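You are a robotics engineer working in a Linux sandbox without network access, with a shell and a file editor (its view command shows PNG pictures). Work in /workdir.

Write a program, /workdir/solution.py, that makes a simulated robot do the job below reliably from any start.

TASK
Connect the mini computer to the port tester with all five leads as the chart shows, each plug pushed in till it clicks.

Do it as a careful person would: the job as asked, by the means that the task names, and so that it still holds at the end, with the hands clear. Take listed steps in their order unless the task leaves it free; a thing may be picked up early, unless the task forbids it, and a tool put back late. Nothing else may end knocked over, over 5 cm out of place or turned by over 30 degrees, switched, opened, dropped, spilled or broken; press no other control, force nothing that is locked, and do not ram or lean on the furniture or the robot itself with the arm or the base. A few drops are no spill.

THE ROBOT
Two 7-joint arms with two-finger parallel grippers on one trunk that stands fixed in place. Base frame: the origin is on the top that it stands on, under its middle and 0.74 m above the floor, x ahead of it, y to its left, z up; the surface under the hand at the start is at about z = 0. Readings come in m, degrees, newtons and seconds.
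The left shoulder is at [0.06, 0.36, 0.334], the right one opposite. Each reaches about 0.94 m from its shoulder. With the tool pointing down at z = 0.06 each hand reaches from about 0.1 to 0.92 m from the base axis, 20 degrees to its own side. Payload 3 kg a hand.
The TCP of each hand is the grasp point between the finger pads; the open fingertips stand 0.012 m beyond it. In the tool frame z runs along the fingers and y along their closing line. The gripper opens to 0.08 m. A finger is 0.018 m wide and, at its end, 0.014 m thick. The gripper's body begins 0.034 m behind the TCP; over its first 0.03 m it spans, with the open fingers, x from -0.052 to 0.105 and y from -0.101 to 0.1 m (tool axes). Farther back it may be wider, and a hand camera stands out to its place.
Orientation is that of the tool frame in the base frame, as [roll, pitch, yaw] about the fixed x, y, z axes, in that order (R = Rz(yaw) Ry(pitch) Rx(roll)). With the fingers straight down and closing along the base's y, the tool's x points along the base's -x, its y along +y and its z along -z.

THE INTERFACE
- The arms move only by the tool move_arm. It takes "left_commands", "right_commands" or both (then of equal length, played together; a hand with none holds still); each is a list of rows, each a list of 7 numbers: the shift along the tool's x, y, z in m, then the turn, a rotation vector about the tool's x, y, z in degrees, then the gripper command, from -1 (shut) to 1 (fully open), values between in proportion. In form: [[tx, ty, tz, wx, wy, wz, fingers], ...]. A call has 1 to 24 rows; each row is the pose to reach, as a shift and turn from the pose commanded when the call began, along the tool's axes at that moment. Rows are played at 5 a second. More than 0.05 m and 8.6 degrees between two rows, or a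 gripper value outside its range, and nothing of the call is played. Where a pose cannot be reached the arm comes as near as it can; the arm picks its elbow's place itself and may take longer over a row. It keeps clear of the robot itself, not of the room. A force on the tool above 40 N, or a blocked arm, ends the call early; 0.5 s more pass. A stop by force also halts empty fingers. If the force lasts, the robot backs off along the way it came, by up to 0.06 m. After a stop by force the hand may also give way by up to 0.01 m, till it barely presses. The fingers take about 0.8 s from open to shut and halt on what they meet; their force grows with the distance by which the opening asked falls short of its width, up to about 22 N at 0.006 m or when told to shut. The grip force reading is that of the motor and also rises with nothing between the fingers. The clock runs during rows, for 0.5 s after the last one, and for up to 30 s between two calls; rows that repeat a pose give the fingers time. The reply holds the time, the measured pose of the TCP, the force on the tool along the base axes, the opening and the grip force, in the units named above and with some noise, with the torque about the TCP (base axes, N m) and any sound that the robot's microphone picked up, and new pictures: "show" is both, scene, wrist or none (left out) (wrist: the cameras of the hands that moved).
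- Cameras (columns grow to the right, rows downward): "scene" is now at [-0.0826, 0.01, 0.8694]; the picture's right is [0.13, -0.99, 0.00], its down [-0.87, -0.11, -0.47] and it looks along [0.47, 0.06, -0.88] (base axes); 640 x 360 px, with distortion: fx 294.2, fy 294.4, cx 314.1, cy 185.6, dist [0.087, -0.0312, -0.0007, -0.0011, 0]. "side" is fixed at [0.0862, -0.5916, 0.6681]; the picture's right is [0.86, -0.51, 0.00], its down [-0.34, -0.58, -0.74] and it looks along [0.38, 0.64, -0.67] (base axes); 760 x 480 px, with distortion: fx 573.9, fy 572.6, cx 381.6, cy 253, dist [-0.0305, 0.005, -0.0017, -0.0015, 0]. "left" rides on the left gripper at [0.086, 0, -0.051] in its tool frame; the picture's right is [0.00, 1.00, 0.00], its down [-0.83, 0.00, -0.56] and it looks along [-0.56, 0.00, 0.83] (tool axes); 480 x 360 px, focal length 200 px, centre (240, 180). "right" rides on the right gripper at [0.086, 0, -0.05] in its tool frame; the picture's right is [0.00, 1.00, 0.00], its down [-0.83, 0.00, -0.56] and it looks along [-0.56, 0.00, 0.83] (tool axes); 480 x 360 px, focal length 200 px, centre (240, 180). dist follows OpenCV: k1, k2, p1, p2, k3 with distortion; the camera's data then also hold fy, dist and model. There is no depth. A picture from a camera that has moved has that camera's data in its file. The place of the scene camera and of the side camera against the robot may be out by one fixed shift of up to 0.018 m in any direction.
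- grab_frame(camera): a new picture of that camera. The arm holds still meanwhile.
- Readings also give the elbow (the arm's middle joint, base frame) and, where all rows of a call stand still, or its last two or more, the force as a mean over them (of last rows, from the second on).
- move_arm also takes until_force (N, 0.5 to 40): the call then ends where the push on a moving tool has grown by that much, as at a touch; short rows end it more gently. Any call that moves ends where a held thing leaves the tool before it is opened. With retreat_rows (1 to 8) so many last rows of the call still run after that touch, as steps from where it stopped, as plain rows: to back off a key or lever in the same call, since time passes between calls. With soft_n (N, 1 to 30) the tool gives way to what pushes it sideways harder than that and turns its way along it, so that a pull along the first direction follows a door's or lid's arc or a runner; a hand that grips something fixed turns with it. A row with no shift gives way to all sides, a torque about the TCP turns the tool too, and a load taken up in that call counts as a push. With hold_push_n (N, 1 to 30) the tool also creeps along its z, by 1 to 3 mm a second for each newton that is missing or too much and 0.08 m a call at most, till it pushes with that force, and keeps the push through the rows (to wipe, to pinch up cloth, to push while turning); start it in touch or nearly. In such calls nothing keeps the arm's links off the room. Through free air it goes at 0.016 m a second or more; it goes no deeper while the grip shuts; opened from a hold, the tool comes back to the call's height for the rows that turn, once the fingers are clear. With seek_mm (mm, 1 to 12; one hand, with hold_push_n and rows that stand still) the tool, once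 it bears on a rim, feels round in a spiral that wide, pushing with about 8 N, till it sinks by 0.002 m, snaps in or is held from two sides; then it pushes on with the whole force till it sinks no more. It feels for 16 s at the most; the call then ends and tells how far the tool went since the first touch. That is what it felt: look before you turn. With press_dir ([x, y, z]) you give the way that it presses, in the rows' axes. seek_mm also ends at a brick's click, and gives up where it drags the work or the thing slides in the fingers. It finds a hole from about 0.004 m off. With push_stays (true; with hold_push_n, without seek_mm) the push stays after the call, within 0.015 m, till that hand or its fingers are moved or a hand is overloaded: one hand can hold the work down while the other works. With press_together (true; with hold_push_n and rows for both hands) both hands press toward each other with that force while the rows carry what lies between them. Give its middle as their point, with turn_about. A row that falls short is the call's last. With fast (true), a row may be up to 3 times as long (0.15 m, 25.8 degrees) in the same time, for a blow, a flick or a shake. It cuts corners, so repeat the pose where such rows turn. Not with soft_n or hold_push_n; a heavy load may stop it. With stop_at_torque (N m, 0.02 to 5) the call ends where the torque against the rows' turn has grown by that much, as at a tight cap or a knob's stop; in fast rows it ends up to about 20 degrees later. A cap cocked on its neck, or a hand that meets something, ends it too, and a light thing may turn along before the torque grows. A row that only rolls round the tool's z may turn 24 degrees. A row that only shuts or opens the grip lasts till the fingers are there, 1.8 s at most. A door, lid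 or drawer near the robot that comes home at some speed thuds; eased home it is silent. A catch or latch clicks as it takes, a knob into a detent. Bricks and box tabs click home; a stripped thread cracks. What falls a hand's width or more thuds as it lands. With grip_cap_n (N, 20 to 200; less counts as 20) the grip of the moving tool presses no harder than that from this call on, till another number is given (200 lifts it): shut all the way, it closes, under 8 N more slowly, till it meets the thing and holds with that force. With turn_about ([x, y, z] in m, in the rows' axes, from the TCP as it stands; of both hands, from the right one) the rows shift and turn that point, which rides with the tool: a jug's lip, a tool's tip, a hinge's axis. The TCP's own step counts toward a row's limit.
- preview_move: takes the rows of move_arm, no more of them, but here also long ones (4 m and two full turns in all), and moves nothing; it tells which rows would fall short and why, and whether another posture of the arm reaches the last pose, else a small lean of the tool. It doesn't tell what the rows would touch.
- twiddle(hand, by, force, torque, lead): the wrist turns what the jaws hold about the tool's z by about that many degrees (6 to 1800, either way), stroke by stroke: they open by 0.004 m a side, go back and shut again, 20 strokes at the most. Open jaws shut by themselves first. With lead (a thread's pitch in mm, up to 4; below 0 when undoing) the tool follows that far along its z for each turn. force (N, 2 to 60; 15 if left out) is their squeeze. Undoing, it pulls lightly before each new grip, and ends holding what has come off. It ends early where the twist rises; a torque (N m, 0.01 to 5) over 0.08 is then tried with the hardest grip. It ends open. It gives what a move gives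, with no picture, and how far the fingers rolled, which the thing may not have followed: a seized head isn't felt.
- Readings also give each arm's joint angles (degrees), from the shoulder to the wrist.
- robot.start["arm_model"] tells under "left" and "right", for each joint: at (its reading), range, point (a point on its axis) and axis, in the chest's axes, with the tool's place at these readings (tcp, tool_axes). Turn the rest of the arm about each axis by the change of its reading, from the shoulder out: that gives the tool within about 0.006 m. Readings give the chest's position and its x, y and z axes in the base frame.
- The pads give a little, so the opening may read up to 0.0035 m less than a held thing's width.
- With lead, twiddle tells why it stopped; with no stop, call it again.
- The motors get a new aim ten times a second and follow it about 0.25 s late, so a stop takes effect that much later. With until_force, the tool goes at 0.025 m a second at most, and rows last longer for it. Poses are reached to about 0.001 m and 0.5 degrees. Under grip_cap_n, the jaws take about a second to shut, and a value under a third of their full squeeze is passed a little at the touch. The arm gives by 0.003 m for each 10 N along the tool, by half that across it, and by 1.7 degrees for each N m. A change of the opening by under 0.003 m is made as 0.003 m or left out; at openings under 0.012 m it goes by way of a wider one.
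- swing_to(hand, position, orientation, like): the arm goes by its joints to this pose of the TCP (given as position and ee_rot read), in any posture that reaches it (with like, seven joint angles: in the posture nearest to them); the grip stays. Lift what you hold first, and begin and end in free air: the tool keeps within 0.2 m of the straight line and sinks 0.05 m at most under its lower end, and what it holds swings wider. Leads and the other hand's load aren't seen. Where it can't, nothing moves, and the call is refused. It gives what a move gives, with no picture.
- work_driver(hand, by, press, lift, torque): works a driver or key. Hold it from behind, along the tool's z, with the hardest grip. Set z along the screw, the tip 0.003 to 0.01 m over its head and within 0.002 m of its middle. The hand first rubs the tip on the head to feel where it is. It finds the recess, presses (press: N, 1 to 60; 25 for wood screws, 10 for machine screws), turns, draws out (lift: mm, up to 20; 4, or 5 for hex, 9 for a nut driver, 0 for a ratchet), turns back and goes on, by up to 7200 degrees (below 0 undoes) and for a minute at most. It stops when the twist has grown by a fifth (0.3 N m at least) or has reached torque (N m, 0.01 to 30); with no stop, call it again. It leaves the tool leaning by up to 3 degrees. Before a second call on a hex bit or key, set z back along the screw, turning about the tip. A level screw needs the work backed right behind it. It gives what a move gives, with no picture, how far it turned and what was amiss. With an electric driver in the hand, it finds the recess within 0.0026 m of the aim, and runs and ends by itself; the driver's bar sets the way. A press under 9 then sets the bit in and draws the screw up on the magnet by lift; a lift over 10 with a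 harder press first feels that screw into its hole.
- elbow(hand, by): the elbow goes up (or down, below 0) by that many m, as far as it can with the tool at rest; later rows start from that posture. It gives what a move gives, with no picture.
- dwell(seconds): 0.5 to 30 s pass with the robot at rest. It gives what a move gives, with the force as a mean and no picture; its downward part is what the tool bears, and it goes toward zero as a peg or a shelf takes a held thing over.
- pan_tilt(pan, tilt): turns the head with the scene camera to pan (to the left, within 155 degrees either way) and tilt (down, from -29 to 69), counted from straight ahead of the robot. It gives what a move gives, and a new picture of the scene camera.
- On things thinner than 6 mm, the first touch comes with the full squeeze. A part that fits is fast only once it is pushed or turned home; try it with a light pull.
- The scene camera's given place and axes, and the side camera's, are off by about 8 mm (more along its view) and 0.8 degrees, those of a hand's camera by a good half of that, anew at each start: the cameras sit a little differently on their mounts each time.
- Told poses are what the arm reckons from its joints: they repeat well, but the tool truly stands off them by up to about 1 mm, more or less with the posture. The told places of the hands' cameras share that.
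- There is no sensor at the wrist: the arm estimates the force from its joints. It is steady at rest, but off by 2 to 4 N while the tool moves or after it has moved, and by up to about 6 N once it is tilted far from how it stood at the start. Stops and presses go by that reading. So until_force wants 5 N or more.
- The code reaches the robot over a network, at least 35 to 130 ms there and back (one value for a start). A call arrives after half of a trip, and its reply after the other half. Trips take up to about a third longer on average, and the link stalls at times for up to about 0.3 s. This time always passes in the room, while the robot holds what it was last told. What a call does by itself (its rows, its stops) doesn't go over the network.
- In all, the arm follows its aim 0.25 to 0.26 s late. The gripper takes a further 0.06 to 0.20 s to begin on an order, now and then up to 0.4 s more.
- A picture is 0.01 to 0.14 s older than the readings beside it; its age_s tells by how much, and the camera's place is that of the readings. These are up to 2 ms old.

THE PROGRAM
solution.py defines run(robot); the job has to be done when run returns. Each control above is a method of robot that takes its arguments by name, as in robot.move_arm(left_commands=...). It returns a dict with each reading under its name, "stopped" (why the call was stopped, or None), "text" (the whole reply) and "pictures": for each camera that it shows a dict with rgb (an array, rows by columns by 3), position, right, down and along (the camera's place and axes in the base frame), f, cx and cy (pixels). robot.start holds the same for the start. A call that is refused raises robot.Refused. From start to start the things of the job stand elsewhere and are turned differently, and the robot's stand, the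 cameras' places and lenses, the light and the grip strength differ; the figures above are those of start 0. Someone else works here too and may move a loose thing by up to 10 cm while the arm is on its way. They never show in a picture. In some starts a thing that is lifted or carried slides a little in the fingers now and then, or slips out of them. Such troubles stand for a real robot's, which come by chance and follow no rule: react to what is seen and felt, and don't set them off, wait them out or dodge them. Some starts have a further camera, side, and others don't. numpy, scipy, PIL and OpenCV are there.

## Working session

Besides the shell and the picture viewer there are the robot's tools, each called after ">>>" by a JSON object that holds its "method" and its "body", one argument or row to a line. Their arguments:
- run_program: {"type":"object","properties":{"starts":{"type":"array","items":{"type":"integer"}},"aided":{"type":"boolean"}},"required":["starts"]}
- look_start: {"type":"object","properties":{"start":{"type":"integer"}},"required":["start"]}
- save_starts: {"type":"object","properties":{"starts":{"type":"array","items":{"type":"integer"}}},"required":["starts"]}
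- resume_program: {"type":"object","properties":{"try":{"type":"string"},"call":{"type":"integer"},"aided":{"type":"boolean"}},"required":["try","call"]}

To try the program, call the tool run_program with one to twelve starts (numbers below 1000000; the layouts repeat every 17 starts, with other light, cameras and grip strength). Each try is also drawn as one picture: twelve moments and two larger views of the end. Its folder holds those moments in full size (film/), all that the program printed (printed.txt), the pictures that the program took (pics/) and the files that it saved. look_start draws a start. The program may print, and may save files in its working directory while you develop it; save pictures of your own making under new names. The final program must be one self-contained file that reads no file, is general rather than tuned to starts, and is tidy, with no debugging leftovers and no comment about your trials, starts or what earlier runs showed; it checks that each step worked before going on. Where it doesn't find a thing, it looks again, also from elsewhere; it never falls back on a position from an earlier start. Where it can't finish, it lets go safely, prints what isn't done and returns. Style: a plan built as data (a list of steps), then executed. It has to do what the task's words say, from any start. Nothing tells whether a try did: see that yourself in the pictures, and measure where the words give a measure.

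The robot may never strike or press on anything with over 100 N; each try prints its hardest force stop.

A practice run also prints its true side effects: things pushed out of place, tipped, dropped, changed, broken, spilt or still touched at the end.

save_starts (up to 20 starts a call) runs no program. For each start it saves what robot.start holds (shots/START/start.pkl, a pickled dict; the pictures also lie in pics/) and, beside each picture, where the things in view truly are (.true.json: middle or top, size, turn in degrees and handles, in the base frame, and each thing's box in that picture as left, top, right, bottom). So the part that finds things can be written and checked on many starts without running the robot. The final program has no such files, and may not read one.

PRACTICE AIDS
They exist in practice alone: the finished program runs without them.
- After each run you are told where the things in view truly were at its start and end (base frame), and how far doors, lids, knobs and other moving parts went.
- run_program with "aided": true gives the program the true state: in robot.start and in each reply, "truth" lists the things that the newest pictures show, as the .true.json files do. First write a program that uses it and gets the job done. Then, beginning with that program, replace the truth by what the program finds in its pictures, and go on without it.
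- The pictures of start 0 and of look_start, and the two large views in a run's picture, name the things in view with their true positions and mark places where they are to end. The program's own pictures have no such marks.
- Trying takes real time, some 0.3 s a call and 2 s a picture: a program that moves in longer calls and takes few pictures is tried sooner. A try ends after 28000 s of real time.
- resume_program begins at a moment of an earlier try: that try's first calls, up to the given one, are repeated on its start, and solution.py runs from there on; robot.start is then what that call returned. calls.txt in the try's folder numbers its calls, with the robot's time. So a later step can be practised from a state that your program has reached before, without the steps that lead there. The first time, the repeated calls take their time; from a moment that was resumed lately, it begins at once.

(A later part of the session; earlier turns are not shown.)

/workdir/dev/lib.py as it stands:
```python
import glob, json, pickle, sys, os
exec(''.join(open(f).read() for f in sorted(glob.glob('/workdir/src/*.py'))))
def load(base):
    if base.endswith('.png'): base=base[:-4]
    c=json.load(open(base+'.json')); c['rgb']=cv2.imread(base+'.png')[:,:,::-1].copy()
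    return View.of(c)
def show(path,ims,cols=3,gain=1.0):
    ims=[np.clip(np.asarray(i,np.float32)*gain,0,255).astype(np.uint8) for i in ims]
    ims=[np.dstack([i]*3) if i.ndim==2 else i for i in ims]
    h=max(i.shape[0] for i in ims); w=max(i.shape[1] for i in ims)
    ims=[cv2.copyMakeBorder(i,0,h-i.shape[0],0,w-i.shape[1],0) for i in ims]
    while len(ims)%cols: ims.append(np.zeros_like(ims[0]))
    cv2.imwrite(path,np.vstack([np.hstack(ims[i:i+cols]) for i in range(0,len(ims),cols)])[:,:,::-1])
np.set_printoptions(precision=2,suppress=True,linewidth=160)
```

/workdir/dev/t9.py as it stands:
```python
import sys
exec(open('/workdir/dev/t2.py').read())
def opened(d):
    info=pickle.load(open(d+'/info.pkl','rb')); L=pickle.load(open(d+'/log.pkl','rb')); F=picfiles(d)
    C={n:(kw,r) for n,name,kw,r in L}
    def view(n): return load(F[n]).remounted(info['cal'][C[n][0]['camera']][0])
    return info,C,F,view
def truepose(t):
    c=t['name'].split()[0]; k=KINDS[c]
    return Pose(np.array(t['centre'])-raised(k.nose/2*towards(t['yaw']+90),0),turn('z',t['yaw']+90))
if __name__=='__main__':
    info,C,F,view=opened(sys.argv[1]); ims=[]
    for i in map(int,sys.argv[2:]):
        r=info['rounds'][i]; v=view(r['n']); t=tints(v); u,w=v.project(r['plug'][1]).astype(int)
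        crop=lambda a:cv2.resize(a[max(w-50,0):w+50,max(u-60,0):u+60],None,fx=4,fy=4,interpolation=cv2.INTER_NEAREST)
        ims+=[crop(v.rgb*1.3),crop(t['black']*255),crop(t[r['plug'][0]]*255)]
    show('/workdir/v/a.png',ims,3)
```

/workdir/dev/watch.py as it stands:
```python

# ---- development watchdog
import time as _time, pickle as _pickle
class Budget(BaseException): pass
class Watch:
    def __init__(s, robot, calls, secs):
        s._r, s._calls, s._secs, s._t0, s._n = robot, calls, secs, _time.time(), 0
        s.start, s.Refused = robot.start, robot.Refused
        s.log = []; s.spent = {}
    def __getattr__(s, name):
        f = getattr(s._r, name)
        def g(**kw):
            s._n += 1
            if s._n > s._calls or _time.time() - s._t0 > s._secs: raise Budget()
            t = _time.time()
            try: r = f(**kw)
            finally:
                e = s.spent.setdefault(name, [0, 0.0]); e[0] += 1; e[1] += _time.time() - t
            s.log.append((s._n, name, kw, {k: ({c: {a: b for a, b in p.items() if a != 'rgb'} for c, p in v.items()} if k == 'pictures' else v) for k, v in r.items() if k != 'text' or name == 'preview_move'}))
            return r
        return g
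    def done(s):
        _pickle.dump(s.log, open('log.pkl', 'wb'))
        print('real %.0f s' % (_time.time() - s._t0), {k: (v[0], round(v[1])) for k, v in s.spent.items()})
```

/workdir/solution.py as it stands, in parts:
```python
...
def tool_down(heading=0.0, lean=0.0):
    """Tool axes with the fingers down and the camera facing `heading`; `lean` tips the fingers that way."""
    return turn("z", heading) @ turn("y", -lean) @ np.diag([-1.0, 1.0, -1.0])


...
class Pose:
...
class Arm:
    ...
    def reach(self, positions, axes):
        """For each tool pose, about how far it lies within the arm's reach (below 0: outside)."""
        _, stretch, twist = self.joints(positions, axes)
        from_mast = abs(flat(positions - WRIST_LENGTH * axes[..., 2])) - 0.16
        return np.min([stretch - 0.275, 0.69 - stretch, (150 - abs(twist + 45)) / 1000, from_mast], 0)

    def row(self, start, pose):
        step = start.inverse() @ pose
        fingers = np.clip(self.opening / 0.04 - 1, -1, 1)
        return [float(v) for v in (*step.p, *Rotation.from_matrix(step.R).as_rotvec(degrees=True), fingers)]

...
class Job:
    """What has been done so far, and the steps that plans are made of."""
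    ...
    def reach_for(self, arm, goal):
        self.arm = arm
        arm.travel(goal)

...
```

>>> {"method": "run_program", "body": {
  "starts": [119,120,121,122,123,124,126,130,131,133,134,135]
}}

```text
start 119: the program ran to its end; ended at 1224 s after 616 calls; force stops 1, the hardest at 40 N; side effects: none; picture: runs/020_start119/film.png
truly, at the start (base frame, m): black lead middle [0.362, 0.062, 0.004]; black plug middle [0.394, 0.296, 0.007], turned 14.0 degrees; black plug middle [0.334, -0.181, 0.006], turned -177.0 degrees; blue lead middle [0.265, 0.176, 0.003]; blue plug middle [0.322, 0.432, 0.007], turned -13.0 degrees; blue plug middle [0.207, -0.078, 0.007], turned 169.0 degrees; white lead middle [0.347, 0.109, 0.004]; white plug middle [0.337, 0.365, 0.006], turned 6.0 degrees; white plug middle [0.407, -0.141, 0.007], turned -160.0 degrees; red lead middle [0.369, -0.009, 0.005]; red plug middle [0.401, 0.218, 0.009], turned -57.0 degrees; red plug middle [0.382, -0.259, 0.005], turned 176.0 degrees; green lead middle [0.255, -0.02, 0.002]; green plug middle [0.204, 0.236, 0.005], turned 10.0 degrees; green plug middle [0.303, -0.277, 0.005], turned -169.0 degrees; wiring chart middle [0.663, -0.004, 0.158], turned -90.0 degrees
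truly, at the end (base frame, m): black lead middle [0.326, 0.077, 0.013]; black plug middle [0.427, 0.234, 0.03], turned -90.0 degrees; black plug middle [0.426, -0.026, 0.031], turned -90.0 degrees; blue lead middle [0.313, 0.063, 0.012]; blue plug middle [0.43, 0.198, 0.03], turned -90.0 degrees; blue plug middle [0.431, -0.098, 0.03], turned -90.0 degrees; white lead middle [0.288, 0.073, 0.012]; white plug middle [0.426, 0.162, 0.03], turned -90.0 degrees; white plug middle [0.426, 0.01, 0.03], turned -90.0 degrees; red lead middle [0.337, 0.0, 0.013]; red plug middle [0.427, 0.126, 0.03], turned -90.0 degrees; red plug middle [0.428, -0.134, 0.03], turned -90.0 degrees; green lead middle [0.291, 0.016, 0.015]; green plug middle [0.43, 0.09, 0.03], turned -90.0 degrees; green plug middle [0.43, -0.062, 0.03], turned -90.0 degrees
Trying again, as the left arm stopped: stopped in row 3 (left hand): the held thing left the tool; the commanded pose is now the measured one.
All five leads are connected.

start 120: the program ran to its end; ended at 1286 s after 651 calls; force stops 0; side effects: none; picture: runs/020_start120/film.png
truly, at the start (base frame, m): black lead middle [0.28, -0.074, 0.002]; black plug middle [0.275, 0.177, 0.006], turned 1.0 degrees; black plug middle [0.283, -0.326, 0.006], turned -179.0 degrees; blue lead middle [0.223, -0.111, 0.003]; blue plug middle [0.233, 0.148, 0.007], turned -2.0 degrees; blue plug middle [0.183, -0.369, 0.007], turned 174.0 degrees; white lead middle [0.357, -0.001, 0.002]; white plug middle [0.382, 0.262, 0.006], turned -6.0 degrees; white plug middle [0.33, -0.263, 0.006], turned 174.0 degrees; red lead middle [0.204, -0.093, 0.002]; red plug middle [0.154, 0.153, 0.005], turned 7.0 degrees; red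 plug middle [0.246, -0.339, 0.005], turned -176.0 degrees; green lead middle [0.328, 0.069, 0.002]; green plug middle [0.353, 0.328, 0.005], turned -6.0 degrees; green plug middle [0.3, -0.191, 0.005], turned 174.0 degrees; wiring chart middle [0.603, -0.017, 0.158], turned -90.0 degrees
truly, at the end (base frame, m): black lead middle [0.29, 0.044, 0.014]; black plug middle [0.377, 0.184, 0.03], turned -90.0 degrees; black plug middle [0.377, -0.076, 0.03], turned -90.0 degrees; blue lead middle [0.262, -0.005, 0.012]; blue plug middle [0.381, 0.148, 0.03], turned -90.0 degrees; blue plug middle [0.38, -0.148, 0.03], turned -90.0 degrees; white lead middle [0.328, 0.0, 0.012]; white plug middle [0.376, 0.112, 0.03], turned -90.0 degrees; white plug middle [0.376, -0.04, 0.03], turned -90.0 degrees; red lead middle [0.256, -0.058, 0.014]; red plug middle [0.377, 0.076, 0.03], turned -90.0 degrees; red plug middle [0.377, -0.184, 0.03], turned -90.0 degrees; green lead middle [0.29, 0.023, 0.017]; green plug middle [0.38, 0.039, 0.03], turned -90.0 degrees; green plug middle [0.38, -0.112, 0.03], turned -90.0 degrees
Trying again, as the lead resists.
Trying again, as the lead resists.
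All five leads are connected.

start 121: the program ran to its end; ended at 1137 s after 549 calls; force stops 0; side effects: none; picture: runs/020_start121/film.png
truly, at the start (base frame, m): black lead middle [0.318, -0.094, 0.003]; black plug middle [0.344, 0.147, 0.007], turned 7.0 degrees; black plug middle [0.302, -0.34, 0.006], turned -170.0 degrees; blue lead middle [0.241, -0.151, 0.002]; blue plug middle [0.219, 0.11, 0.007], turned 5.0 degrees; blue plug middle [0.263, -0.412, 0.007], turned -174.0 degrees; white lead middle [0.402, -0.07, 0.002]; white plug middle [0.389, 0.193, 0.006], turned 3.0 degrees; white plug middle [0.413, -0.334, 0.006], turned -177.0 degrees; red lead middle [0.265, -0.054, 0.002]; red plug middle [0.262, 0.199, 0.005], turned 0.0 degrees; red plug middle [0.267, -0.306, 0.005], turned -180.0 degrees; green lead middle [0.336, 0.064, 0.005]; green plug middle [0.399, 0.318, 0.005], turned -63.0 degrees; green plug middle [0.28, -0.191, 0.005], turned -116.0 degrees; wiring chart middle [0.661, -0.05, 0.158], turned -90.0 degrees
truly, at the end (base frame, m): black lead middle [0.324, -0.027, 0.011]; black plug middle [0.427, 0.134, 0.03], turned -90.0 degrees; black plug middle [0.427, -0.126, 0.03], turned -90.0 degrees; blue lead middle [0.31, -0.049, 0.012]; blue plug middle [0.43, 0.098, 0.03], turned -90.0 degrees; blue plug middle [0.431, -0.198, 0.03], turned -90.0 degrees; white lead middle [0.333, 0.015, 0.013]; white plug middle [0.426, 0.062, 0.03], turned -90.0 degrees; white plug middle [0.427, -0.09, 0.03], turned -90.0 degrees; red lead middle [0.318, -0.089, 0.012]; red plug middle [0.427, 0.026, 0.03], turned -90.0 degrees; red plug middle [0.428, -0.234, 0.03], turned -90.0 degrees; green lead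 middle [0.314, -0.038, 0.019]; green plug middle [0.43, -0.01, 0.03], turned 101.0 degrees; green plug middle [0.43, -0.162, 0.03], turned 50.0 degrees
Trying again, as the lead resists.
Trying again, as the lead resists.
All five leads are connected.

start 122: the program ran to its end; ended at 1077 s after 520 calls; force stops 0; side effects: none; picture: runs/020_start122/film.png
truly, at the start (base frame, m): black lead middle [0.398, 0.157, 0.004]; black plug middle [0.462, 0.393, 0.006], turned -9.0 degrees; black plug middle [0.345, -0.084, 0.006], turned 163.0 degrees; blue lead middle [0.18, 0.027, 0.002]; blue plug middle [0.164, 0.288, 0.007], turned 3.0 degrees; blue plug middle [0.194, -0.234, 0.007], turned -177.0 degrees; white lead middle [0.405, 0.042, 0.002]; white plug middle [0.382, 0.305, 0.006], turned 1.0 degrees; white plug middle [0.417, -0.222, 0.006], turned -175.0 degrees; red lead middle [0.283, -0.027, 0.002]; red plug middle [0.251, 0.223, 0.005], turned 7.0 degrees; red plug middle [0.311, -0.278, 0.005], turned -173.0 degrees; green lead middle [0.362, 0.158, 0.002]; green plug middle [0.329, 0.414, 0.005], turned 8.0 degrees; green plug middle [0.398, -0.096, 0.005], turned 179.0 degrees; wiring chart middle [0.664, 0.021, 0.158], turned -89.0 degrees
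truly, at the end (base frame, m): black lead middle [0.334, 0.099, 0.01]; black plug middle [0.427, 0.234, 0.03], turned -90.0 degrees; black plug middle [0.427, -0.026, 0.03], turned -90.0 degrees; blue lead middle [0.31, 0.056, 0.013]; blue plug middle [0.431, 0.198, 0.03], turned -90.0 degrees; blue plug middle [0.431, -0.098, 0.03], turned -90.0 degrees; white lead middle [0.33, 0.036, 0.017]; white plug middle [0.426, 0.162, 0.03], turned -90.0 degrees; white plug middle [0.426, 0.01, 0.03], turned -90.0 degrees; red lead middle [0.309, -0.02, 0.015]; red plug middle [0.428, 0.126, 0.03], turned -90.0 degrees; red plug middle [0.427, -0.134, 0.03], turned -90.0 degrees; green lead middle [0.301, 0.051, 0.014]; green plug middle [0.43, 0.09, 0.03], turned -90.0 degrees; green plug middle [0.43, -0.062, 0.03], turned -90.0 degrees
All five leads are connected.

start 123: the program ran to its end; ended at 1179 s after 587 calls; force stops 0; side effects: none; picture: runs/020_start123/film.png
truly, at the start (base frame, m): black lead middle [0.389, 0.036, 0.004]; black plug middle [0.344, 0.283, 0.006], turned 6.0 degrees; black plug middle [0.438, -0.21, 0.006], turned -168.0 degrees; blue lead middle [0.187, 0.113, 0.002]; blue plug middle [0.209, 0.374, 0.007], turned -5.0 degrees; blue plug middle [0.161, -0.147, 0.007], turned 175.0 degrees; white lead middle [0.378, 0.162, 0.003]; white plug middle [0.385, 0.424, 0.006], turned -2.0 degrees; white plug middle [0.37, -0.1, 0.006], turned 179.0 degrees; red lead middle [0.292, -0.022, 0.002]; red plug middle [0.263, 0.228, 0.005], turned 6.0 degrees; red plug middle [0.315, -0.273, 0.005], turned -174.0 degrees; green lead middle [0.268, 0.07, 0.003]; green plug middle [0.303, 0.326, 0.005], turned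 -6.0 degrees; green plug middle [0.244, -0.188, 0.005], turned 174.0 degrees; port tester middle [0.491, -0.012, 0.039], turned -90.0 degrees
truly, at the end (base frame, m): black lead middle [0.306, 0.151, 0.014]; black plug middle [0.427, 0.284, 0.03], turned -90.0 degrees; black plug middle [0.427, 0.024, 0.03], turned -90.0 degrees; blue lead middle [0.309, 0.101, 0.014]; blue plug middle [0.431, 0.249, 0.03], turned -90.0 degrees; blue plug middle [0.431, -0.048, 0.03], turned -90.0 degrees; white lead middle [0.368, 0.151, 0.012]; white plug middle [0.426, 0.213, 0.03], turned -90.0 degrees; white plug middle [0.426, 0.06, 0.03], turned -90.0 degrees; red lead middle [0.308, 0.046, 0.011]; red plug middle [0.428, 0.177, 0.03], turned -90.0 degrees; red plug middle [0.427, -0.084, 0.03], turned -90.0 degrees; green lead middle [0.309, 0.068, 0.011]; green plug middle [0.43, 0.141, 0.03], turned -90.0 degrees; green plug middle [0.43, -0.012, 0.03], turned -94.0 degrees
All five leads are connected.

start 124: the program ran to its end; ended at 1072 s after 525 calls; force stops 1, the hardest at 40 N; side effects: none; picture: runs/020_start124/film.png
truly, at the start (base frame, m): black lead middle [0.417, -0.031, 0.002]; black plug middle [0.409, 0.22, 0.006], turned 1.0 degrees; black plug middle [0.422, -0.283, 0.006], turned -179.0 degrees; blue lead middle [0.218, 0.125, 0.003]; blue plug middle [0.238, 0.378, 0.007], turned 8.0 degrees; blue plug middle [0.208, -0.131, 0.007], turned -178.0 degrees; white lead middle [0.354, 0.008, 0.002]; white plug middle [0.354, 0.271, 0.006], turned 0.0 degrees; white plug middle [0.351, -0.256, 0.006], turned 180.0 degrees; red lead middle [0.322, -0.057, 0.002]; red plug middle [0.317, 0.195, 0.005],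 turned 1.0 degrees; red plug middle [0.326, -0.31, 0.005], turned -179.0 degrees; green lead middle [0.248, 0.048, 0.002]; green plug middle [0.197, 0.303, 0.005], turned 12.0 degrees; green plug middle [0.288, -0.21, 0.005], turned -170.0 degrees; wiring chart middle [0.672, 0.043, 0.158], turned -90.0 degrees
truly, at the end (base frame, m): black lead middle [0.305, 0.102, 0.012]; black plug middle [0.427, 0.234, 0.03], turned -90.0 degrees; black plug middle [0.427, -0.026, 0.03], turned -90.0 degrees; blue lead middle [0.309, 0.051, 0.018]; blue plug middle [0.431, 0.198, 0.03], turned -90.0 degrees; blue plug middle [0.431, -0.098, 0.03], turned -90.0 degrees; white lead middle [0.305, 0.036, 0.017]; white plug middle [0.426, 0.162, 0.03], turned -90.0 degrees; white plug middle [0.426, 0.01, 0.03], turned -90.0 degrees; red lead middle [0.307, -0.008, 0.014]; red plug middle [0.428, 0.126, 0.03], turned -90.0 degrees; red plug middle [0.428, -0.134, 0.03], turned -90.0 degrees; green lead middle [0.293, 0.032, 0.015]; green plug middle [0.43, 0.09, 0.03], turned -90.0 degrees; green plug middle [0.43, -0.062, 0.03], turned -90.0 degrees
All five leads are connected.

start 126: the program ran to its end; ended at 1139 s after 580 calls; force stops 0; side effects: none; picture: runs/020_start126/film.png
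truly, at the start (base frame, m): black lead middle [0.335, -0.044, 0.002]; black plug middle [0.322, 0.208, 0.006], turned 3.0 degrees; black plug middle [0.346, -0.295, 0.006], turned -177.0 degrees; blue lead middle [0.232, -0.027, 0.002]; blue plug middle [0.182, 0.228, 0.007], turned 11.0 degrees; blue plug middle [0.279, -0.282, 0.007], turned -176.0 degrees; white lead middle [0.391, 0.065, 0.003]; white plug middle [0.381, 0.325, 0.006], turned 4.0 degrees; white plug middle [0.405, -0.196, 0.006], turned -177.0 degrees; red lead middle [0.369, 0.146, 0.003]; red plug middle [0.324, 0.395, 0.005], turned 10.0 degrees; red plug middle [0.414, -0.102, 0.005], turned -171.0 degrees; green lead middle [0.255, 0.068, 0.003]; green plug middle [0.274, 0.328, 0.005], turned -3.0 degrees; green plug middle [0.224, -0.191, 0.005], turned 172.0 degrees; mini computer middle [0.491, 0.162, 0.028], turned -90.0 degrees
truly, at the end (base frame, m): black lead middle [0.314, 0.079, 0.016]; black plug middle [0.427, 0.234, 0.03], turned -90.0 degrees; black plug middle [0.427, -0.026, 0.03], turned -90.0 degrees; blue lead middle [0.309, 0.046, 0.016]; blue plug middle [0.43, 0.198, 0.03], turned -90.0 degrees; blue plug middle [0.431, -0.098, 0.03], turned -90.0 degrees; white lead middle [0.329, 0.084, 0.016]; white plug middle [0.426, 0.162, 0.03], turned -90.0 degrees; white plug middle [0.427, 0.01, 0.03], turned -90.0 degrees; red lead middle [0.311, 0.009, 0.012]; red plug middle [0.428, 0.126, 0.03], turned -90.0 degrees; red plug middle [0.427, -0.134, 0.03], turned -90.0 degrees; green lead middle [0.294, 0.036, 0.014]; green plug middle [0.43, 0.09, 0.03], turned -90.0 degrees; green plug middle [0.43, -0.062, 0.03], turned -90.0 degrees
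All five leads are connected.

start 130: the program ran to its end; ended at 1064 s after 536 calls; force stops 0; side effects: none; picture: runs/020_start130/film.png
truly, at the start (base frame, m): black lead middle [0.402, 0.133, 0.002]; black plug middle [0.444, 0.381, 0.006], turned -10.0 degrees; black plug middle [0.355, -0.114, 0.006], turned 173.0 degrees; blue lead middle [0.203, 0.027, 0.002]; blue plug middle [0.169, 0.286, 0.007], turned 6.0 degrees; blue plug middle [0.244, -0.231, 0.007], turned -170.0 degrees; white lead middle [0.416, 0.036, 0.003]; white plug middle [0.374, 0.293, 0.006], turned 15.0 degrees; white plug middle [0.418, -0.226, 0.006], turned -174.0 degrees; red lead middle [0.234, -0.051, 0.003]; red plug middle [0.264, 0.199, 0.005], turned -8.0 degrees; red plug middle [0.195, -0.3, 0.005], turned 175.0 degrees; green lead middle [0.342, -0.07, 0.002]; green plug middle [0.304, 0.188, 0.005], turned 8.0 degrees; green plug middle [0.378, -0.328, 0.005], turned -172.0 degrees; wiring chart middle [0.667, -0.003, 0.158], turned -90.0 degrees
truly, at the end (base frame, m): black lead middle [0.307, 0.115, 0.012]; black plug middle [0.427, 0.234, 0.03], turned -90.0 degrees; black plug middle [0.427, -0.026, 0.03], turned -90.0 degrees; blue lead middle [0.309, 0.049, 0.014]; blue plug middle [0.43, 0.198, 0.03], turned -90.0 degrees; blue plug middle [0.43, -0.098, 0.03], turned -90.0 degrees; white lead middle [0.347, 0.03, 0.018]; white plug middle [0.426, 0.162, 0.03], turned -90.0 degrees; white plug middle [0.427, 0.01, 0.03], turned -90.0 degrees; red lead middle [0.305, -0.002, 0.016]; red plug middle [0.428, 0.126, 0.03], turned -90.0 degrees; red plug middle [0.428, -0.134, 0.03], turned -90.0 degrees; green lead middle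 [0.315, -0.014, 0.012]; green plug middle [0.43, 0.09, 0.03], turned -90.0 degrees; green plug middle [0.43, -0.062, 0.03], turned -90.0 degrees
All five leads are connected.

start 131: the program ran to its end; ended at 3064 s after 2010 calls; force stops 0; side effects: none; picture: runs/020_start131/film.png
truly, at the start (base frame, m): black lead middle [0.278, -0.066, 0.002]; black plug middle [0.268, 0.185, 0.006], turned 3.0 degrees; black plug middle [0.283, -0.318, 0.006], turned -178.0 degrees; blue lead middle [0.242, 0.163, 0.005]; blue plug middle [0.312, 0.409, 0.007], turned -10.0 degrees; blue plug middle [0.19, -0.088, 0.007], turned 166.0 degrees; white lead middle [0.321, 0.033, 0.002]; white plug middle [0.335, 0.295, 0.006], turned -3.0 degrees; white plug middle [0.301, -0.229, 0.006], turned 177.0 degrees; red lead middle [0.206, -0.033, 0.002]; red plug middle [0.209, 0.219, 0.005], turned -1.0 degrees; red plug middle [0.201, -0.286, 0.005], turned 179.0 degrees; green lead middle [0.299, 0.139, 0.003]; green plug middle [0.232, 0.39, 0.005], turned 7.0 degrees; green plug middle [0.342, -0.115, 0.005], turned -179.0 degrees; port tester middle [0.441, -0.062, 0.039], turned -90.0 degrees
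truly, at the end (base frame, m): black lead middle [0.259, 0.089, 0.015]; black plug middle [0.377, 0.234, 0.03], turned -89.0 degrees; black plug middle [0.377, -0.026, 0.03], turned -90.0 degrees; blue lead middle [0.265, 0.058, 0.014]; blue plug middle [0.381, 0.198, 0.03], turned -90.0 degrees; blue plug middle [0.38, -0.098, 0.03], turned -90.0 degrees; white lead middle [0.288, 0.027, 0.017]; white plug middle [0.376, 0.162, 0.03], turned -89.0 degrees; white plug middle [0.376, 0.01, 0.03], turned -90.0 degrees; red lead middle [0.223, 0.009, 0.009]; red plug middle [0.101, 0.196, 0.005], turned 46.0 degrees; red plug middle [0.377, -0.134, 0.03], turned -90.0 degrees; green lead middle [0.245, 0.034, 0.012]; green plug middle [0.38, 0.09, 0.03], turned -90.0 degrees; green plug middle [0.379, -0.062, 0.03], turned -90.0 degrees
pose is out of reach.
Trying again, as the right arm stopped: the pose is out of reach.
Trying again, as the right arm stopped: the pose is out of reach.
Trying again, as the right arm stopped: the pose is out of reach.
Trying again, as the right arm stopped: the pose is out of reach.
Trying again, as the right arm stopped: the pose is out of reach.
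Trying again, as the right arm stopped: the pose is out of reach.
Trying again, as the right arm stopped: the pose is out of reach.
Trying again, as the right arm stopped: the pose is out of reach.
Trying again, as the right arm stopped: the pose is out of reach.
Trying again, as the right arm stopped: the pose is out of reach.
Trying again, as the right arm stopped: the pose is out of reach.
Trying again, as the right arm stopped: the pose is out of reach.
Trying again, as the right arm stopped: the pose is out of reach.
Trying again, as the right arm stopped: the pose is out of reach.
Trying again, as the right arm stopped: the pose is out of reach.
Trying again, as the right arm stopped: the pose is out of reach.
Trying again, as the right arm stopped: the pose is out of reach.
Trying again, as the right arm stopped: the pose is out of reach.
Trying again, as the right arm stopped: the pose is out of reach.
Trying again, as the right arm stopped: the pose is out of reach.
Trying again, as the right arm stopped: the pose is out of reach.
Trying again, as the right arm stopped: the pose is out of reach.
Trying again, as the right arm stopped: the pose is out of reach.
Trying again, as the right arm stopped: the pose is out of reach.
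Trying again, as the right arm stopped: the pose is out of reach.
Trying again, as the right arm stopped: the pose is out of reach.
Trying again, as the right arm stopped: the pose is out of reach.
Trying again, as the right arm stopped: the pose is out of reach.
Trying again, as the right arm stopped: the pose is out of reach.
Trying again, as the right arm stopped: the pose is out of reach.
Trying again, as the right arm stopped: the pose is out of reach.
Trying again, as the right arm stopped: the pose is out of reach.
Trying again, as the right arm stopped: the pose is out of reach.
Trying again, as the right arm stopped: the pose is out of reach.
Trying again, as the right arm stopped: the pose is out of reach.
Trying again, as the right arm stopped: the pose is out of reach.
Trying again, as the right arm stopped: the pose is out of reach.
Not connected: red lead to computer

start 133: the program ran to its end; ended at 1677 s after 806 calls; force stops 0; side effects: none; picture: runs/020_start133/film.png
truly, at the start (base frame, m): black lead middle [0.331, -0.063, 0.004]; black plug middle [0.303, 0.186, 0.008], turned 1.0 degrees; black plug middle [0.379, -0.31, 0.006], turned -171.0 degrees; blue lead middle [0.311, 0.151, 0.004]; blue plug middle [0.262, 0.407, 0.007], turned 10.0 degrees; blue plug middle [0.36, -0.104, 0.007], turned -171.0 degrees; white lead middle [0.341, 0.108, 0.003]; white plug middle [0.376, 0.369, 0.006], turned -7.0 degrees; white plug middle [0.311, -0.153, 0.006], turned -177.0 degrees; red lead middle [0.346, -0.07, 0.003]; red plug middle [0.341, 0.181, 0.005], turned 6.0 degrees; red plug middle [0.344, -0.322, 0.005], turned 180.0 degrees; green lead middle [0.281, 0.001, 0.002]; green plug middle [0.338,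 0.255, 0.005], turned -12.0 degrees; green plug middle [0.221, -0.253, 0.005], turned 167.0 degrees; wiring chart middle [0.602, 0.02, 0.158], turned -90.0 degrees
truly, at the end (base frame, m): black lead middle [0.277, 0.078, 0.018]; black plug middle [0.377, 0.235, 0.03], turned -90.0 degrees; black plug middle [0.377, -0.026, 0.03], turned -90.0 degrees; blue lead middle [0.282, 0.076, 0.015]; blue plug middle [0.38, 0.199, 0.03], turned -90.0 degrees; blue plug middle [0.381, -0.098, 0.03], turned -90.0 degrees; white lead middle [0.263, 0.11, 0.013]; white plug middle [0.376, 0.163, 0.03], turned -90.0 degrees; white plug middle [0.376, 0.01, 0.03], turned -90.0 degrees; red lead middle [0.258, -0.007, 0.013]; red plug middle [0.377, 0.127, 0.03], turned -90.0 degrees; red plug middle [0.377, -0.134, 0.03], turned -90.0 degrees; green lead middle [0.243, 0.026, 0.013]; green plug middle [0.38, 0.091, 0.03], turned -90.0 degrees; green plug middle [0.38, -0.062, 0.03], turned -90.0 degrees
Trying again, as the lead resists.
All five leads are connected.

start 134: the program ran to its end; ended at 1299 s after 620 calls; force stops 0; side effects: none; picture: runs/020_start134/film.png
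truly, at the start (base frame, m): black lead middle [0.294, 0.047, 0.002]; black plug middle [0.342, 0.294, 0.006], turned -11.0 degrees; black plug middle [0.243, -0.2, 0.006], turned 169.0 degrees; blue lead middle [0.205, 0.193, 0.002]; blue plug middle [0.195, 0.454, 0.007], turned 2.0 degrees; blue plug middle [0.227, -0.068, 0.007], turned -170.0 degrees; white lead middle [0.343, 0.157, 0.004]; white plug middle [0.345, 0.418, 0.006], turned 0.0 degrees; white plug middle [0.354, -0.105, 0.006], turned -174.0 degrees; red lead middle [0.222, 0.079, 0.003]; red plug middle [0.252, 0.328, 0.005], turned -3.0 degrees; red plug middle [0.195, -0.171, 0.005], turned 173.0 degrees; green lead middle [0.35, 0.065, 0.002]; green plug middle [0.397, 0.319, 0.005], turned -9.0 degrees; green plug middle [0.31, -0.191, 0.005], turned 176.0 degrees; port tester middle [0.491, 0.038, 0.039], turned -90.0 degrees
truly, at the end (base frame, m): black lead middle [0.305, 0.206, 0.012]; black plug middle [0.427, 0.334, 0.03], turned -90.0 degrees; black plug middle [0.427, 0.074, 0.03], turned -90.0 degrees; blue lead middle [0.31, 0.151, 0.014]; blue plug middle [0.43, 0.298, 0.03], turned -90.0 degrees; blue plug middle [0.43, 0.002, 0.03], turned -90.0 degrees; white lead middle [0.319, 0.203, 0.013]; white plug middle [0.426, 0.262, 0.03], turned -90.0 degrees; white plug middle [0.426, 0.11, 0.03], turned -90.0 degrees; red lead middle [0.306, 0.097, 0.013]; red plug middle [0.427, 0.226, 0.03], turned -90.0 degrees; red plug middle [0.427, -0.034, 0.029], turned -91.0 degrees; green lead middle [0.337, 0.092, 0.013]; green plug middle [0.43, 0.19, 0.03], turned -90.0 degrees; green plug middle [0.43, 0.038, 0.03], turned -90.0 degrees
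Trying again, as the plug slipped out of the fingers.
All five leads are connected.

start 135: the program ran to its end; ended at 933 s after 466 calls; force stops 0; side effects: none; picture: runs/020_start135/film.png
truly, at the start (base frame, m): black lead middle [0.343, -0.036, 0.002]; black plug middle [0.351, 0.215, 0.006], turned -2.0 degrees; black plug middle [0.332, -0.288, 0.006], turned 178.0 degrees; blue lead middle [0.221, 0.061, 0.003]; blue plug middle [0.224, 0.318, 0.007], turned -11.0 degrees; blue plug middle [0.146, -0.173, 0.007], turned 140.0 degrees; white lead middle [0.382, 0.058, 0.002]; white plug middle [0.364, 0.321, 0.006], turned 4.0 degrees; white plug middle [0.398, -0.205, 0.006], turned -176.0 degrees; red lead middle [0.19, -0.069, 0.002]; red plug middle [0.136, 0.177, 0.005], turned 12.0 degrees; red plug middle [0.243, -0.316, 0.005], turned -168.0 degrees; green lead middle [0.296, 0.085, 0.002]; green plug middle [0.287, 0.346, 0.005], turned 2.0 degrees; green plug middle [0.302, -0.176, 0.005], turned -178.0 degrees; port tester middle [0.491, -0.062, 0.039], turned -90.0 degrees
truly, at the end (base frame, m): black lead middle [0.312, 0.086, 0.011]; black plug middle [0.427, 0.234, 0.03], turned -90.0 degrees; black plug middle [0.427, -0.026, 0.03], turned -90.0 degrees; blue lead middle [0.315, 0.066, 0.015]; blue plug middle [0.431, 0.198, 0.03], turned -90.0 degrees; blue plug middle [0.431, -0.098, 0.03], turned -90.0 degrees; white lead middle [0.33, 0.055, 0.013]; white plug middle [0.426, 0.162, 0.03], turned -90.0 degrees; white plug middle [0.426, 0.01, 0.03], turned -90.0 degrees; red lead middle [0.306, -0.005, 0.015]; red plug middle [0.427, 0.126, 0.03], turned -90.0 degrees; red plug middle [0.428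, -0.134, 0.03], turned -90.0 degrees; green lead middle [0.312, 0.048, 0.013]; green plug middle [0.43, 0.09, 0.03], turned -90.0 degrees; green plug middle [0.43, -0.062, 0.03], turned -90.0 degrees
All five leads are connected.
```

```bash
cd /workdir; cp -r src src_020; uniq -c runs/020_start131/printed.txt; head -5 runs/020_start131/calls.txt; ls runs/020_start131/pics | wc -l; ls runs/020_start131/pics | head; tail -45 runs/020_start131/calls.txt | tr '\n' ';'; cat dev/t2.py dev/t14.py dev/t12.py
```

```text
      1 Trying again, as the plug slipped out of the fingers.
      5 Trying again, as the right arm stopped: the pose is out of reach.
      1 The tester has moved.
     17 Trying again, as the right arm stopped: the pose is out of reach.
      1 The tester has moved.
     61 Trying again, as the right arm stopped: the pose is out of reach.
      1 Not connected: red lead to computer
1 1.8 s swing_to
2 5.2 s move_arm
3 6.0 s elbow
4 6.0 s grab_frame
5 12.2 s move_arm
848
000_left.json
000_left.png
000_right.json
000_right.png
000_scene.json
000_scene.png
000_side.json
000_side.png
005_left.json
005_left.png
1880 2994.2 s move_arm;1881 2994.2 s grab_frame;1882 2997.4 s move_arm;1883 3000.1 s move_arm;1884 3003.3 s swing_to;1885 3004.7 s move_arm;1886 3008.0 s move_arm;1887 3009.3 s elbow;1888 3009.4 s grab_frame;1889 3011.8 s move_arm;1890 3011.9 s grab_frame;1891 3014.2 s move_arm;1892 3015.3 s elbow;1893 3015.3 s grab_frame;1894 3018.2 s move_arm;1895 3018.3 s grab_frame;1896 3021.4 s move_arm;1897 3022.4 s move_arm;1898 3023.6 s swing_to;1899 3024.9 s move_arm;1900 3028.3 s move_arm;1901 3029.1 s elbow;1902 3029.1 s grab_frame;1903 3030.3 s elbow;1904 3032.4 s move_arm;1905 3033.3 s elbow;1906 3033.3 s grab_frame;1907 3034.5 s elbow;1908 3036.4 s move_arm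;1909 3037.8 s elbow;1910 3037.8 s grab_frame;1911 3039.0 s elbow;1912 3042.2 s move_arm;1913 3042.2 s grab_frame;1914 3045.5 s move_arm;1915 3048.0 s move_arm;1916 3051.3 s swing_to;1917 3052.6 s move_arm;1918 3055.9 s move_arm;1919 3057.3 s elbow;1920 3057.3 s grab_frame;1921 3059.8 s move_arm;1922 3059.9 s grab_frame;1923 3061.1 s move_arm;1924 3063.8 s swing_to;exec(open('/workdir/dev/lib.py').read())
def picfiles(d):
    """call number -> picture file"""
    L=pickle.load(open(d+'/log.pkl','rb'))
    files=[f for f in sorted(glob.glob(d+'/pics/*.png'),key=lambda f:int(f.split('/')[-1].split('_')[0])) if not f.split('/')[-1].startswith('000')]
    calls=[n for n,name,kw,r in L if r.get('pictures')]
    assert len(calls)==len(files),(len(calls),len(files))
    return dict(zip(calls,files))
def runviews(d):
    info=pickle.load(open(d+'/info.pkl','rb')); out=[]; F=picfiles(d)
    for n,h,tag,truth in info['tags']:
        out.append((tag,h,load(F[n]).remounted(info['cal'][h][0]),truth))
    info['boxes']={h:{n:Pose(*b) for n,b in info['cal'][h][1].items()} for h in HANDS}
    return info,out
import sys,os
__name__='x'
exec(open('/workdir/dev/t12.py').read().split("if sys.argv[0]")[0])
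rig=FakeRig(); ims=[]; dice=np.random.default_rng(0)
for a in sys.argv[1:]:
    d,sel=a.split(':'); sel=[int(x) for x in sel.split(',')]
    for i,r,vs,boxes,plugged,truth in scenes('/workdir/runs/'+d,sel):
        for h in HANDS: rig.arms[h].boxes=boxes
        sc=Scene(vs,boxes,plugged)
        ps=[p for p in sc.plugs if p.colour==r['plug'][0] and abs(p.place-flat(r['plug'][1]))<0.03]
        if not ps: print(d,i,'lost'); continue
        arm=rig.arms[BOXES[r['box']]['hand']]
        t=time.time(); job=Job(rig); job.rig=rig; job.plugged=plugged; job.attempts[ps[0].colour,r['box']]+=[Option(0,w,0j,[]) for w in ('tow','sweep','tow')[:int(os.environ.get('N',0))]]; pl=Planner(job,sc,ps[0],r['box']); o=pl.plan()
        print(d,i,ps[0].colour,o.way,'%.3f'%o.cost,'%.1fs'%(time.time()-t),o.steps and o.steps[0].details['arm'] is arm)
        ims.append(drawround(asdict(pl,o),470,d[-2:]+'#%d'%i))
show('/workdir/v/a.png',ims,3)
# replay the scenes of recorded rounds with the present vision; compare with truth
import sys
__name__='x'
exec(open('/workdir/dev/t8.py').read()); exec(open('/workdir/dev/t9.py').read())
def scenes(d,sel=None):
    info,C,F,view=opened(d); R=info['rounds']; plugged=set()
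    for i,r in enumerate(R):
        if 'plugged' in r: plugged=set(r['plugged'])
        ns=[]
        for k in sorted((k for k in F if k<=r['n']),reverse=True):
            z=view(k).pose.p[2]
            if z<0.25 and ns: break
            ns.append(k)
            if len(ns)>=8: break
        hand=BOXES[r['box']]['hand']; boxes={n:Pose(*b) for n,b in info['cal'][hand][1].items()}
        if sel is None or i in sel: yield i,r,[view(k) for k in ns[:3][::-1]],boxes,set(plugged),C[r['n']][1].get('truth',[])
        if r['steps'] and r['steps'][0][0]=='pick_up': plugged.add((r['plug'][0],r['box']))
if sys.argv[0].endswith('t12.py'):
    E=[]
    for d in sys.argv[1:]:
        for i,r,vs,boxes,plugged,truth in scenes(d):
            sc=Scene(vs,boxes,plugged)
            low=[(p.colour,round(float(p.score),2)) for p in sc.plugs if p.score<0.8]
            if len(sc.plugs)+len(plugged)!=10 or low: print(d[-2:],i,len(sc.plugs)+len(plugged),low)
            if vs[-1].pose.p[2]>0.25: continue
            ps=[p for p in sc.plugs if p.colour==r['plug'][0] and abs(p.place-flat(r['plug'][1]))<0.02]
            T=[t for t in truth if t['name']==r['plug'][0]+' plug']
            if ps and T:
                t=min(T,key=lambda t:np.linalg.norm(t['centre']-r['plug'][1])); tp=truepose(t); p=ps[0]
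                E.append((p.colour,*(tp.local(p.pose.p)[:2]*1000),wrap(p.pose.heading-tp.heading)))
    for c in KINDS:
        e=np.array([x[1:] for x in E if x[0]==c]); print(c,'along',e[:,0].round(0),'\n  lat',e[:,1].round(0),'\n  head',e[:,2].round(0))
```

View /workdir/runs/020_start131/film.png

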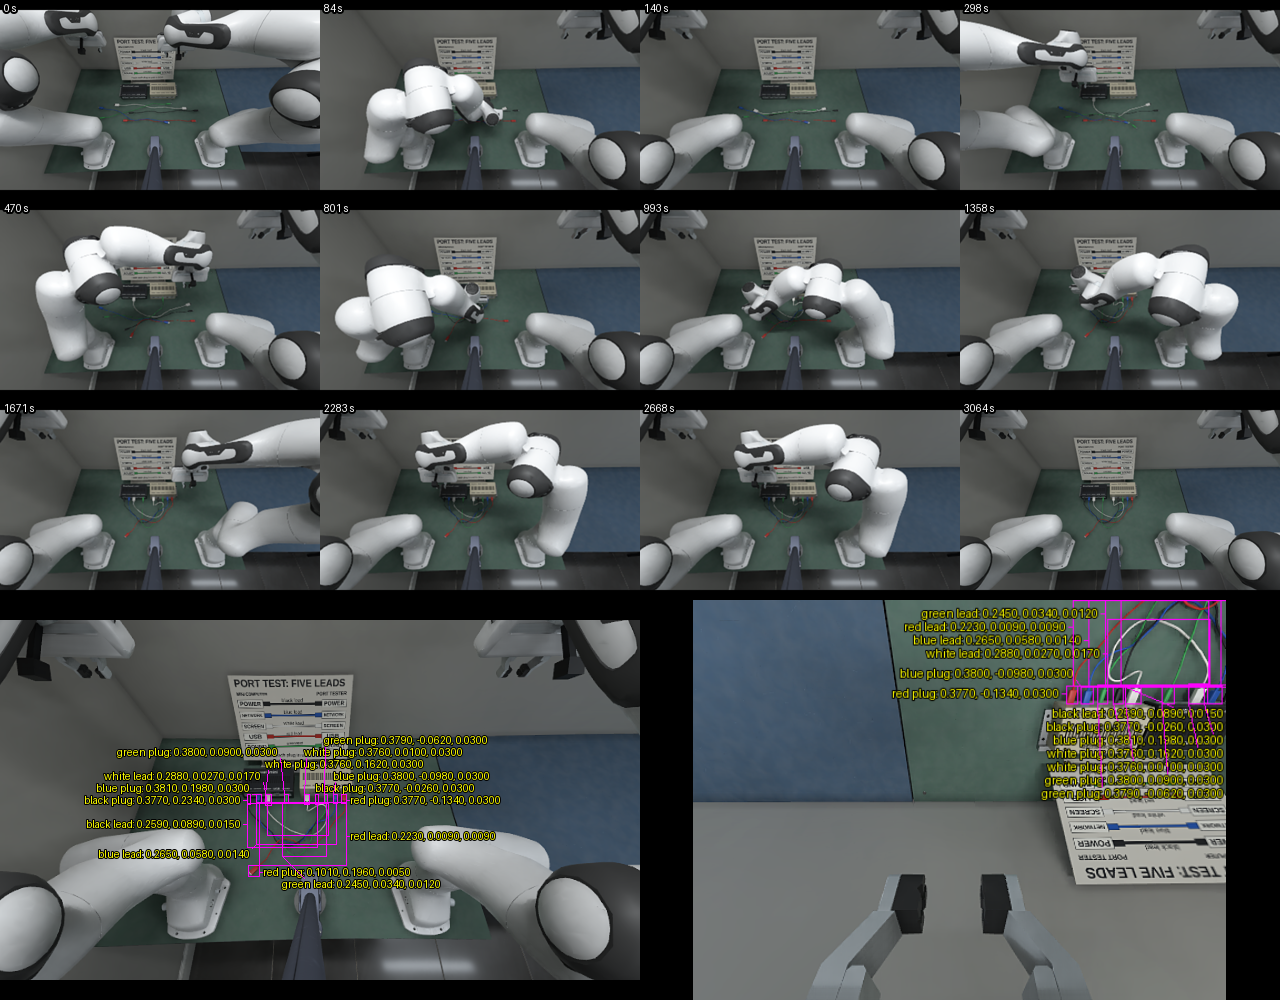

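```bash
cd /workdir; cat > dev/b4.py <<'E'
def _run(robot):
    import pickle
    job = Job(robot); arm = job.rig.arms['right']; out = []
    job.reach_for(arm, Pose([0.25, 0.12, 0.115], tool_down(90, 0)))
    first = True
    for x, y, (h, lean) in product((0.08, 0.11, 0.14, 0.17, 0.2), (-0.05, 0.03, 0.1, 0.16, 0.2, 0.24), ((45, 12), (90, 12), (136, 12), (180, 12), (90, 0), (0, -10))):
        g = Pose([x, y, 0.115], tool_down(h, lean)); low = Pose([x, y, 0.015], g.R)
        r = robot.preview_move(right_commands=[arm.row(arm.pose, g), arm.row(arm.pose, low)])
        if first: print(r); first = False
        out.append((x, y, h, lean, float(arm.reach(g.p, g.R)), float(arm.reach(low.p, low.R)), r['text']))
    pickle.dump(out, open('reach.pkl', 'wb'))
E
cat src/*.py dev/watch.py dev/x_main.py dev/b4.py > solution.py; python -m py_compile solution.py
```

```text
(no output)
```

>>> {"method": "run_program", "body": {
  "starts": [131],
  "aided": true
}}

```text
start 131: the program ran to its end; ended at 13 s after 183 calls; force stops 0; side effects: none; picture: runs/021_start131/film.png
truly, at the start (base frame, m): black lead middle [0.278, -0.066, 0.002]; black plug middle [0.268, 0.185, 0.006], turned 3.0 degrees; black plug middle [0.283, -0.318, 0.006], turned -178.0 degrees; blue lead middle [0.242, 0.163, 0.005]; blue plug middle [0.312, 0.409, 0.007], turned -10.0 degrees; blue plug middle [0.19, -0.088, 0.007], turned 166.0 degrees; white lead middle [0.321, 0.033, 0.002]; white plug middle [0.335, 0.295, 0.006], turned -3.0 degrees; white plug middle [0.301, -0.229, 0.006], turned 177.0 degrees; red lead middle [0.206, -0.033, 0.002]; red plug middle [0.209, 0.219, 0.005], turned -1.0 degrees; red plug middle [0.201, -0.286, 0.005], turned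 179.0 degrees; green lead middle [0.299, 0.139, 0.003]; green plug middle [0.232, 0.39, 0.005], turned 7.0 degrees; green plug middle [0.342, -0.115, 0.005], turned -179.0 degrees; port tester middle [0.441, -0.062, 0.039], turned -90.0 degrees
truly, at the end (base frame, m): black lead middle [0.278, -0.066, 0.002]; black plug middle [0.268, 0.185, 0.006], turned 3.0 degrees; black plug middle [0.283, -0.318, 0.006], turned -178.0 degrees; blue lead middle [0.242, 0.163, 0.005]; blue plug middle [0.312, 0.409, 0.007], turned -10.0 degrees; blue plug middle [0.19, -0.088, 0.007], turned 166.0 degrees; white lead middle [0.321, 0.033, 0.002]; white plug middle [0.335, 0.295, 0.006], turned -3.0 degrees; white plug middle [0.301, -0.229, 0.006], turned 177.0 degrees; red lead middle [0.206, -0.033, 0.002]; red plug middle [0.209, 0.219, 0.005], turned -1.0 degrees; red plug middle [0.201, -0.286, 0.005], turned 179.0 degrees; green lead middle [0.299, 0.139, 0.003]; green plug middle [0.232, 0.39, 0.005], turned 7.0 degrees; green plug middle [0.342, -0.115, 0.005], turned -179.0 degrees; mini computer middle [0.441, 0.162, 0.028], turned -90.0 degrees
], 'corners': [[0.27, 0.158, 0.006], [0.282, -0.29, 0.006], [0.282, -0.29, 0.006], [0.27, 0.158, 0.006]], 'top_z': 0.006}, {'name': 'black plug', 'centre': [0.268, 0.185, 0.006], 'size': [0.011, 0.011, 0.04], 'yaw': 3.0, 'tilt': 90, 'foot_top_z': [0.0, 0.011]}, {'name': 'black plug', 'centre': [0.283, -0.318, 0.006], 'size': [0.011, 0.011, 0.04], 'yaw': -178.0, 'tilt': 90, 'foot_top_z': [0.0, 0.011]}, {'name': 'blue lead', 'centre': [0.242, 0.163, 0.005], 'corners': [[0.196, -0.061, 0.008], [0.196, -0.061, 0.008], [0.307, 0.382, 0.007], [0.307, 0.382, 0.007]], 'top_z': 0.008}, {'name': 'blue plug', 'centre': [0.312, 0.409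, 0.007], 'size': [0.015, 0.013, 0.039], 'yaw': -10.0, 'tilt': 90, 'foot_top_z': [0.0, 0.013]}, {'name': 'blue plug', 'centre': [0.19, -0.088, 0.007], 'size': [0.015, 0.013, 0.039], 'yaw': 166.0, 'tilt': 88, 'foot_top_z': [-0.001, 0.014]}, {'name': 'white lead', 'centre': [0.321, 0.033, 0.002], 'corners': [[0.302, -0.202, 0.006], [0.302, -0.202, 0.006], [0.334, 0.268, 0.006], [0.334, 0.268, 0.006]], 'top_z': 0.006}, {'name': 'white plug', 'centre': [0.335, 0.295, 0.006], 'size': [0.02, 0.011, 0.039], 'yaw': -3.0, 'tilt': 90, 'foot_top_z': [0.0, 0.011]}, {'name': 'white plug', 'centre': [0.301, -0.229, 0.006], 'size': [0.02, 0.011, 0.039], 'yaw': 177.0, 'tilt': 90, 'foot_top_z': [0.0, 0.011]}, {'name': 'red lead', 'centre': [0.206, -0.033, 0.002], 'corners': [[0.209, 0.192, 0.005], [0.201, -0.259, 0.005], [0.201, -0.259, 0.005], [0.209, 0.192, 0.005]], 'top_z': 0.005}, {'name': 'red plug', 'centre': [0.209, 0.219, 0.005], 'size': [0.016, 0.009, 0.037], 'yaw': -1.0, 'tilt': 90, 'foot_top_z': [0.0, 0.009]}, {'name': 'red plug', 'centre': [0.201, -0.286, 0.005], 'size': [0.016, 0.009, 0.037], 'yaw': 179.0, 'tilt': 90, 'foot_top_z': [0.0, 0.009]}, {'name': 'green lead', 'centre': [0.299, 0.139, 0.003], 'corners': [[0.235, 0.362, 0.005], [0.342, -0.086, 0.005], [0.342, -0.086, 0.005], [0.235, 0.362, 0.005]], 'top_z': 0.006}, {'name': 'green plug', 'centre': [0.232, 0.39, 0.005], 'size': [0.01, 0.01, 0.042], 'yaw': 7.0, 'tilt': 90, 'foot_top_z': [0.0, 0.01]}, {'name': 'green plug', 'centre': [0.342, -0.115, 0.005], 'size': [0.01, 0.01, 0.042], 'yaw': -179.0, 'tilt': 90, 'foot_top_z': [0.0, 0.01]}, {'name': 'mini computer', 'centre': [0.441, 0.162, 0.028], 'size': [0.2, 0.11, 0.056], 'yaw': -90.0, 'tilt': 0, 'foot_top_z': [0.0, 0.056]}], 'pictures': {}}
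real 58 s {'swing_to': (1, 1), 'move_arm': (1, 3), 'elbow': (1, 1), 'preview_move': (180, 54)}
```

```bash
cd /workdir; python - <<'E'
import pickle,collections,re
o=pickle.load(open('runs/021_start131/reach.pkl','rb'))
c=collections.Counter(re.sub(r'[\d.]+','#',t[-1].split('\n')[0])[:260] for t in o)
for k,v in c.most_common(12): print(v,k)
print(o[20][-1][:700])
E
```

```text
127 every row is in reach
14 right hand would fall short: row #, # (row #: the arm would meet the robot's body; short by # m and # degrees; no clear posture reaches the last pose from here)
6 right hand would fall short: row # (row #: the arm would meet the robot's body; short by # m and # degrees; no clear posture reaches the last pose from here; it does with the tool turned by [#, #, #] degrees about the base axes)
6 right hand would fall short: row # (row #: the arm would meet the robot's body; short by # m and # degrees; no clear posture reaches the last pose from here; it does with the tool turned by [-#, #, #] degrees about the base axes)
5 right hand would fall short: row #, # (row #: the arm would meet the other arm; short by # m and # degrees; no clear posture reaches the last pose from here; it does with the tool turned by [#, #, #] degrees about the base axes)
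4 right hand would fall short: row #, # (row #: the arm would meet the other arm; short by # m and # degrees; no clear posture reaches the last pose from here)
3 right hand would fall short: row # (row #: the arm would meet the robot's body; short by # m and # degrees; no clear posture reaches the last pose from here)
3 right hand would fall short: row #, # (row #: the arm would meet the robot's body; short by # m and # degrees; no clear posture reaches the last pose from here; it does with the tool turned by [#, #, #] degrees about the base axes)
3 right hand would fall short: row #, # (row #: the arm would meet the robot's body; short by # m and # degrees; no clear posture reaches the last pose from here; it does with the tool turned by [#, #, -#] degrees about the base axes)
2 right hand would fall short: row # (row #: the arm would meet the robot's body; short by # m and # degrees; no clear posture reaches the last pose from here; it does with the tool turned by [#, #, -#] degrees about the base axes)
2 right hand would fall short: row #, # (row #: the arm would meet the other arm; short by # m and # degrees; another posture of the arm reaches the last pose)
1 right hand would fall short: row # (row #: the arm would meet the robot's body; short by # m and # degrees; another posture of the arm reaches the last pose)
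every row is in reach
```

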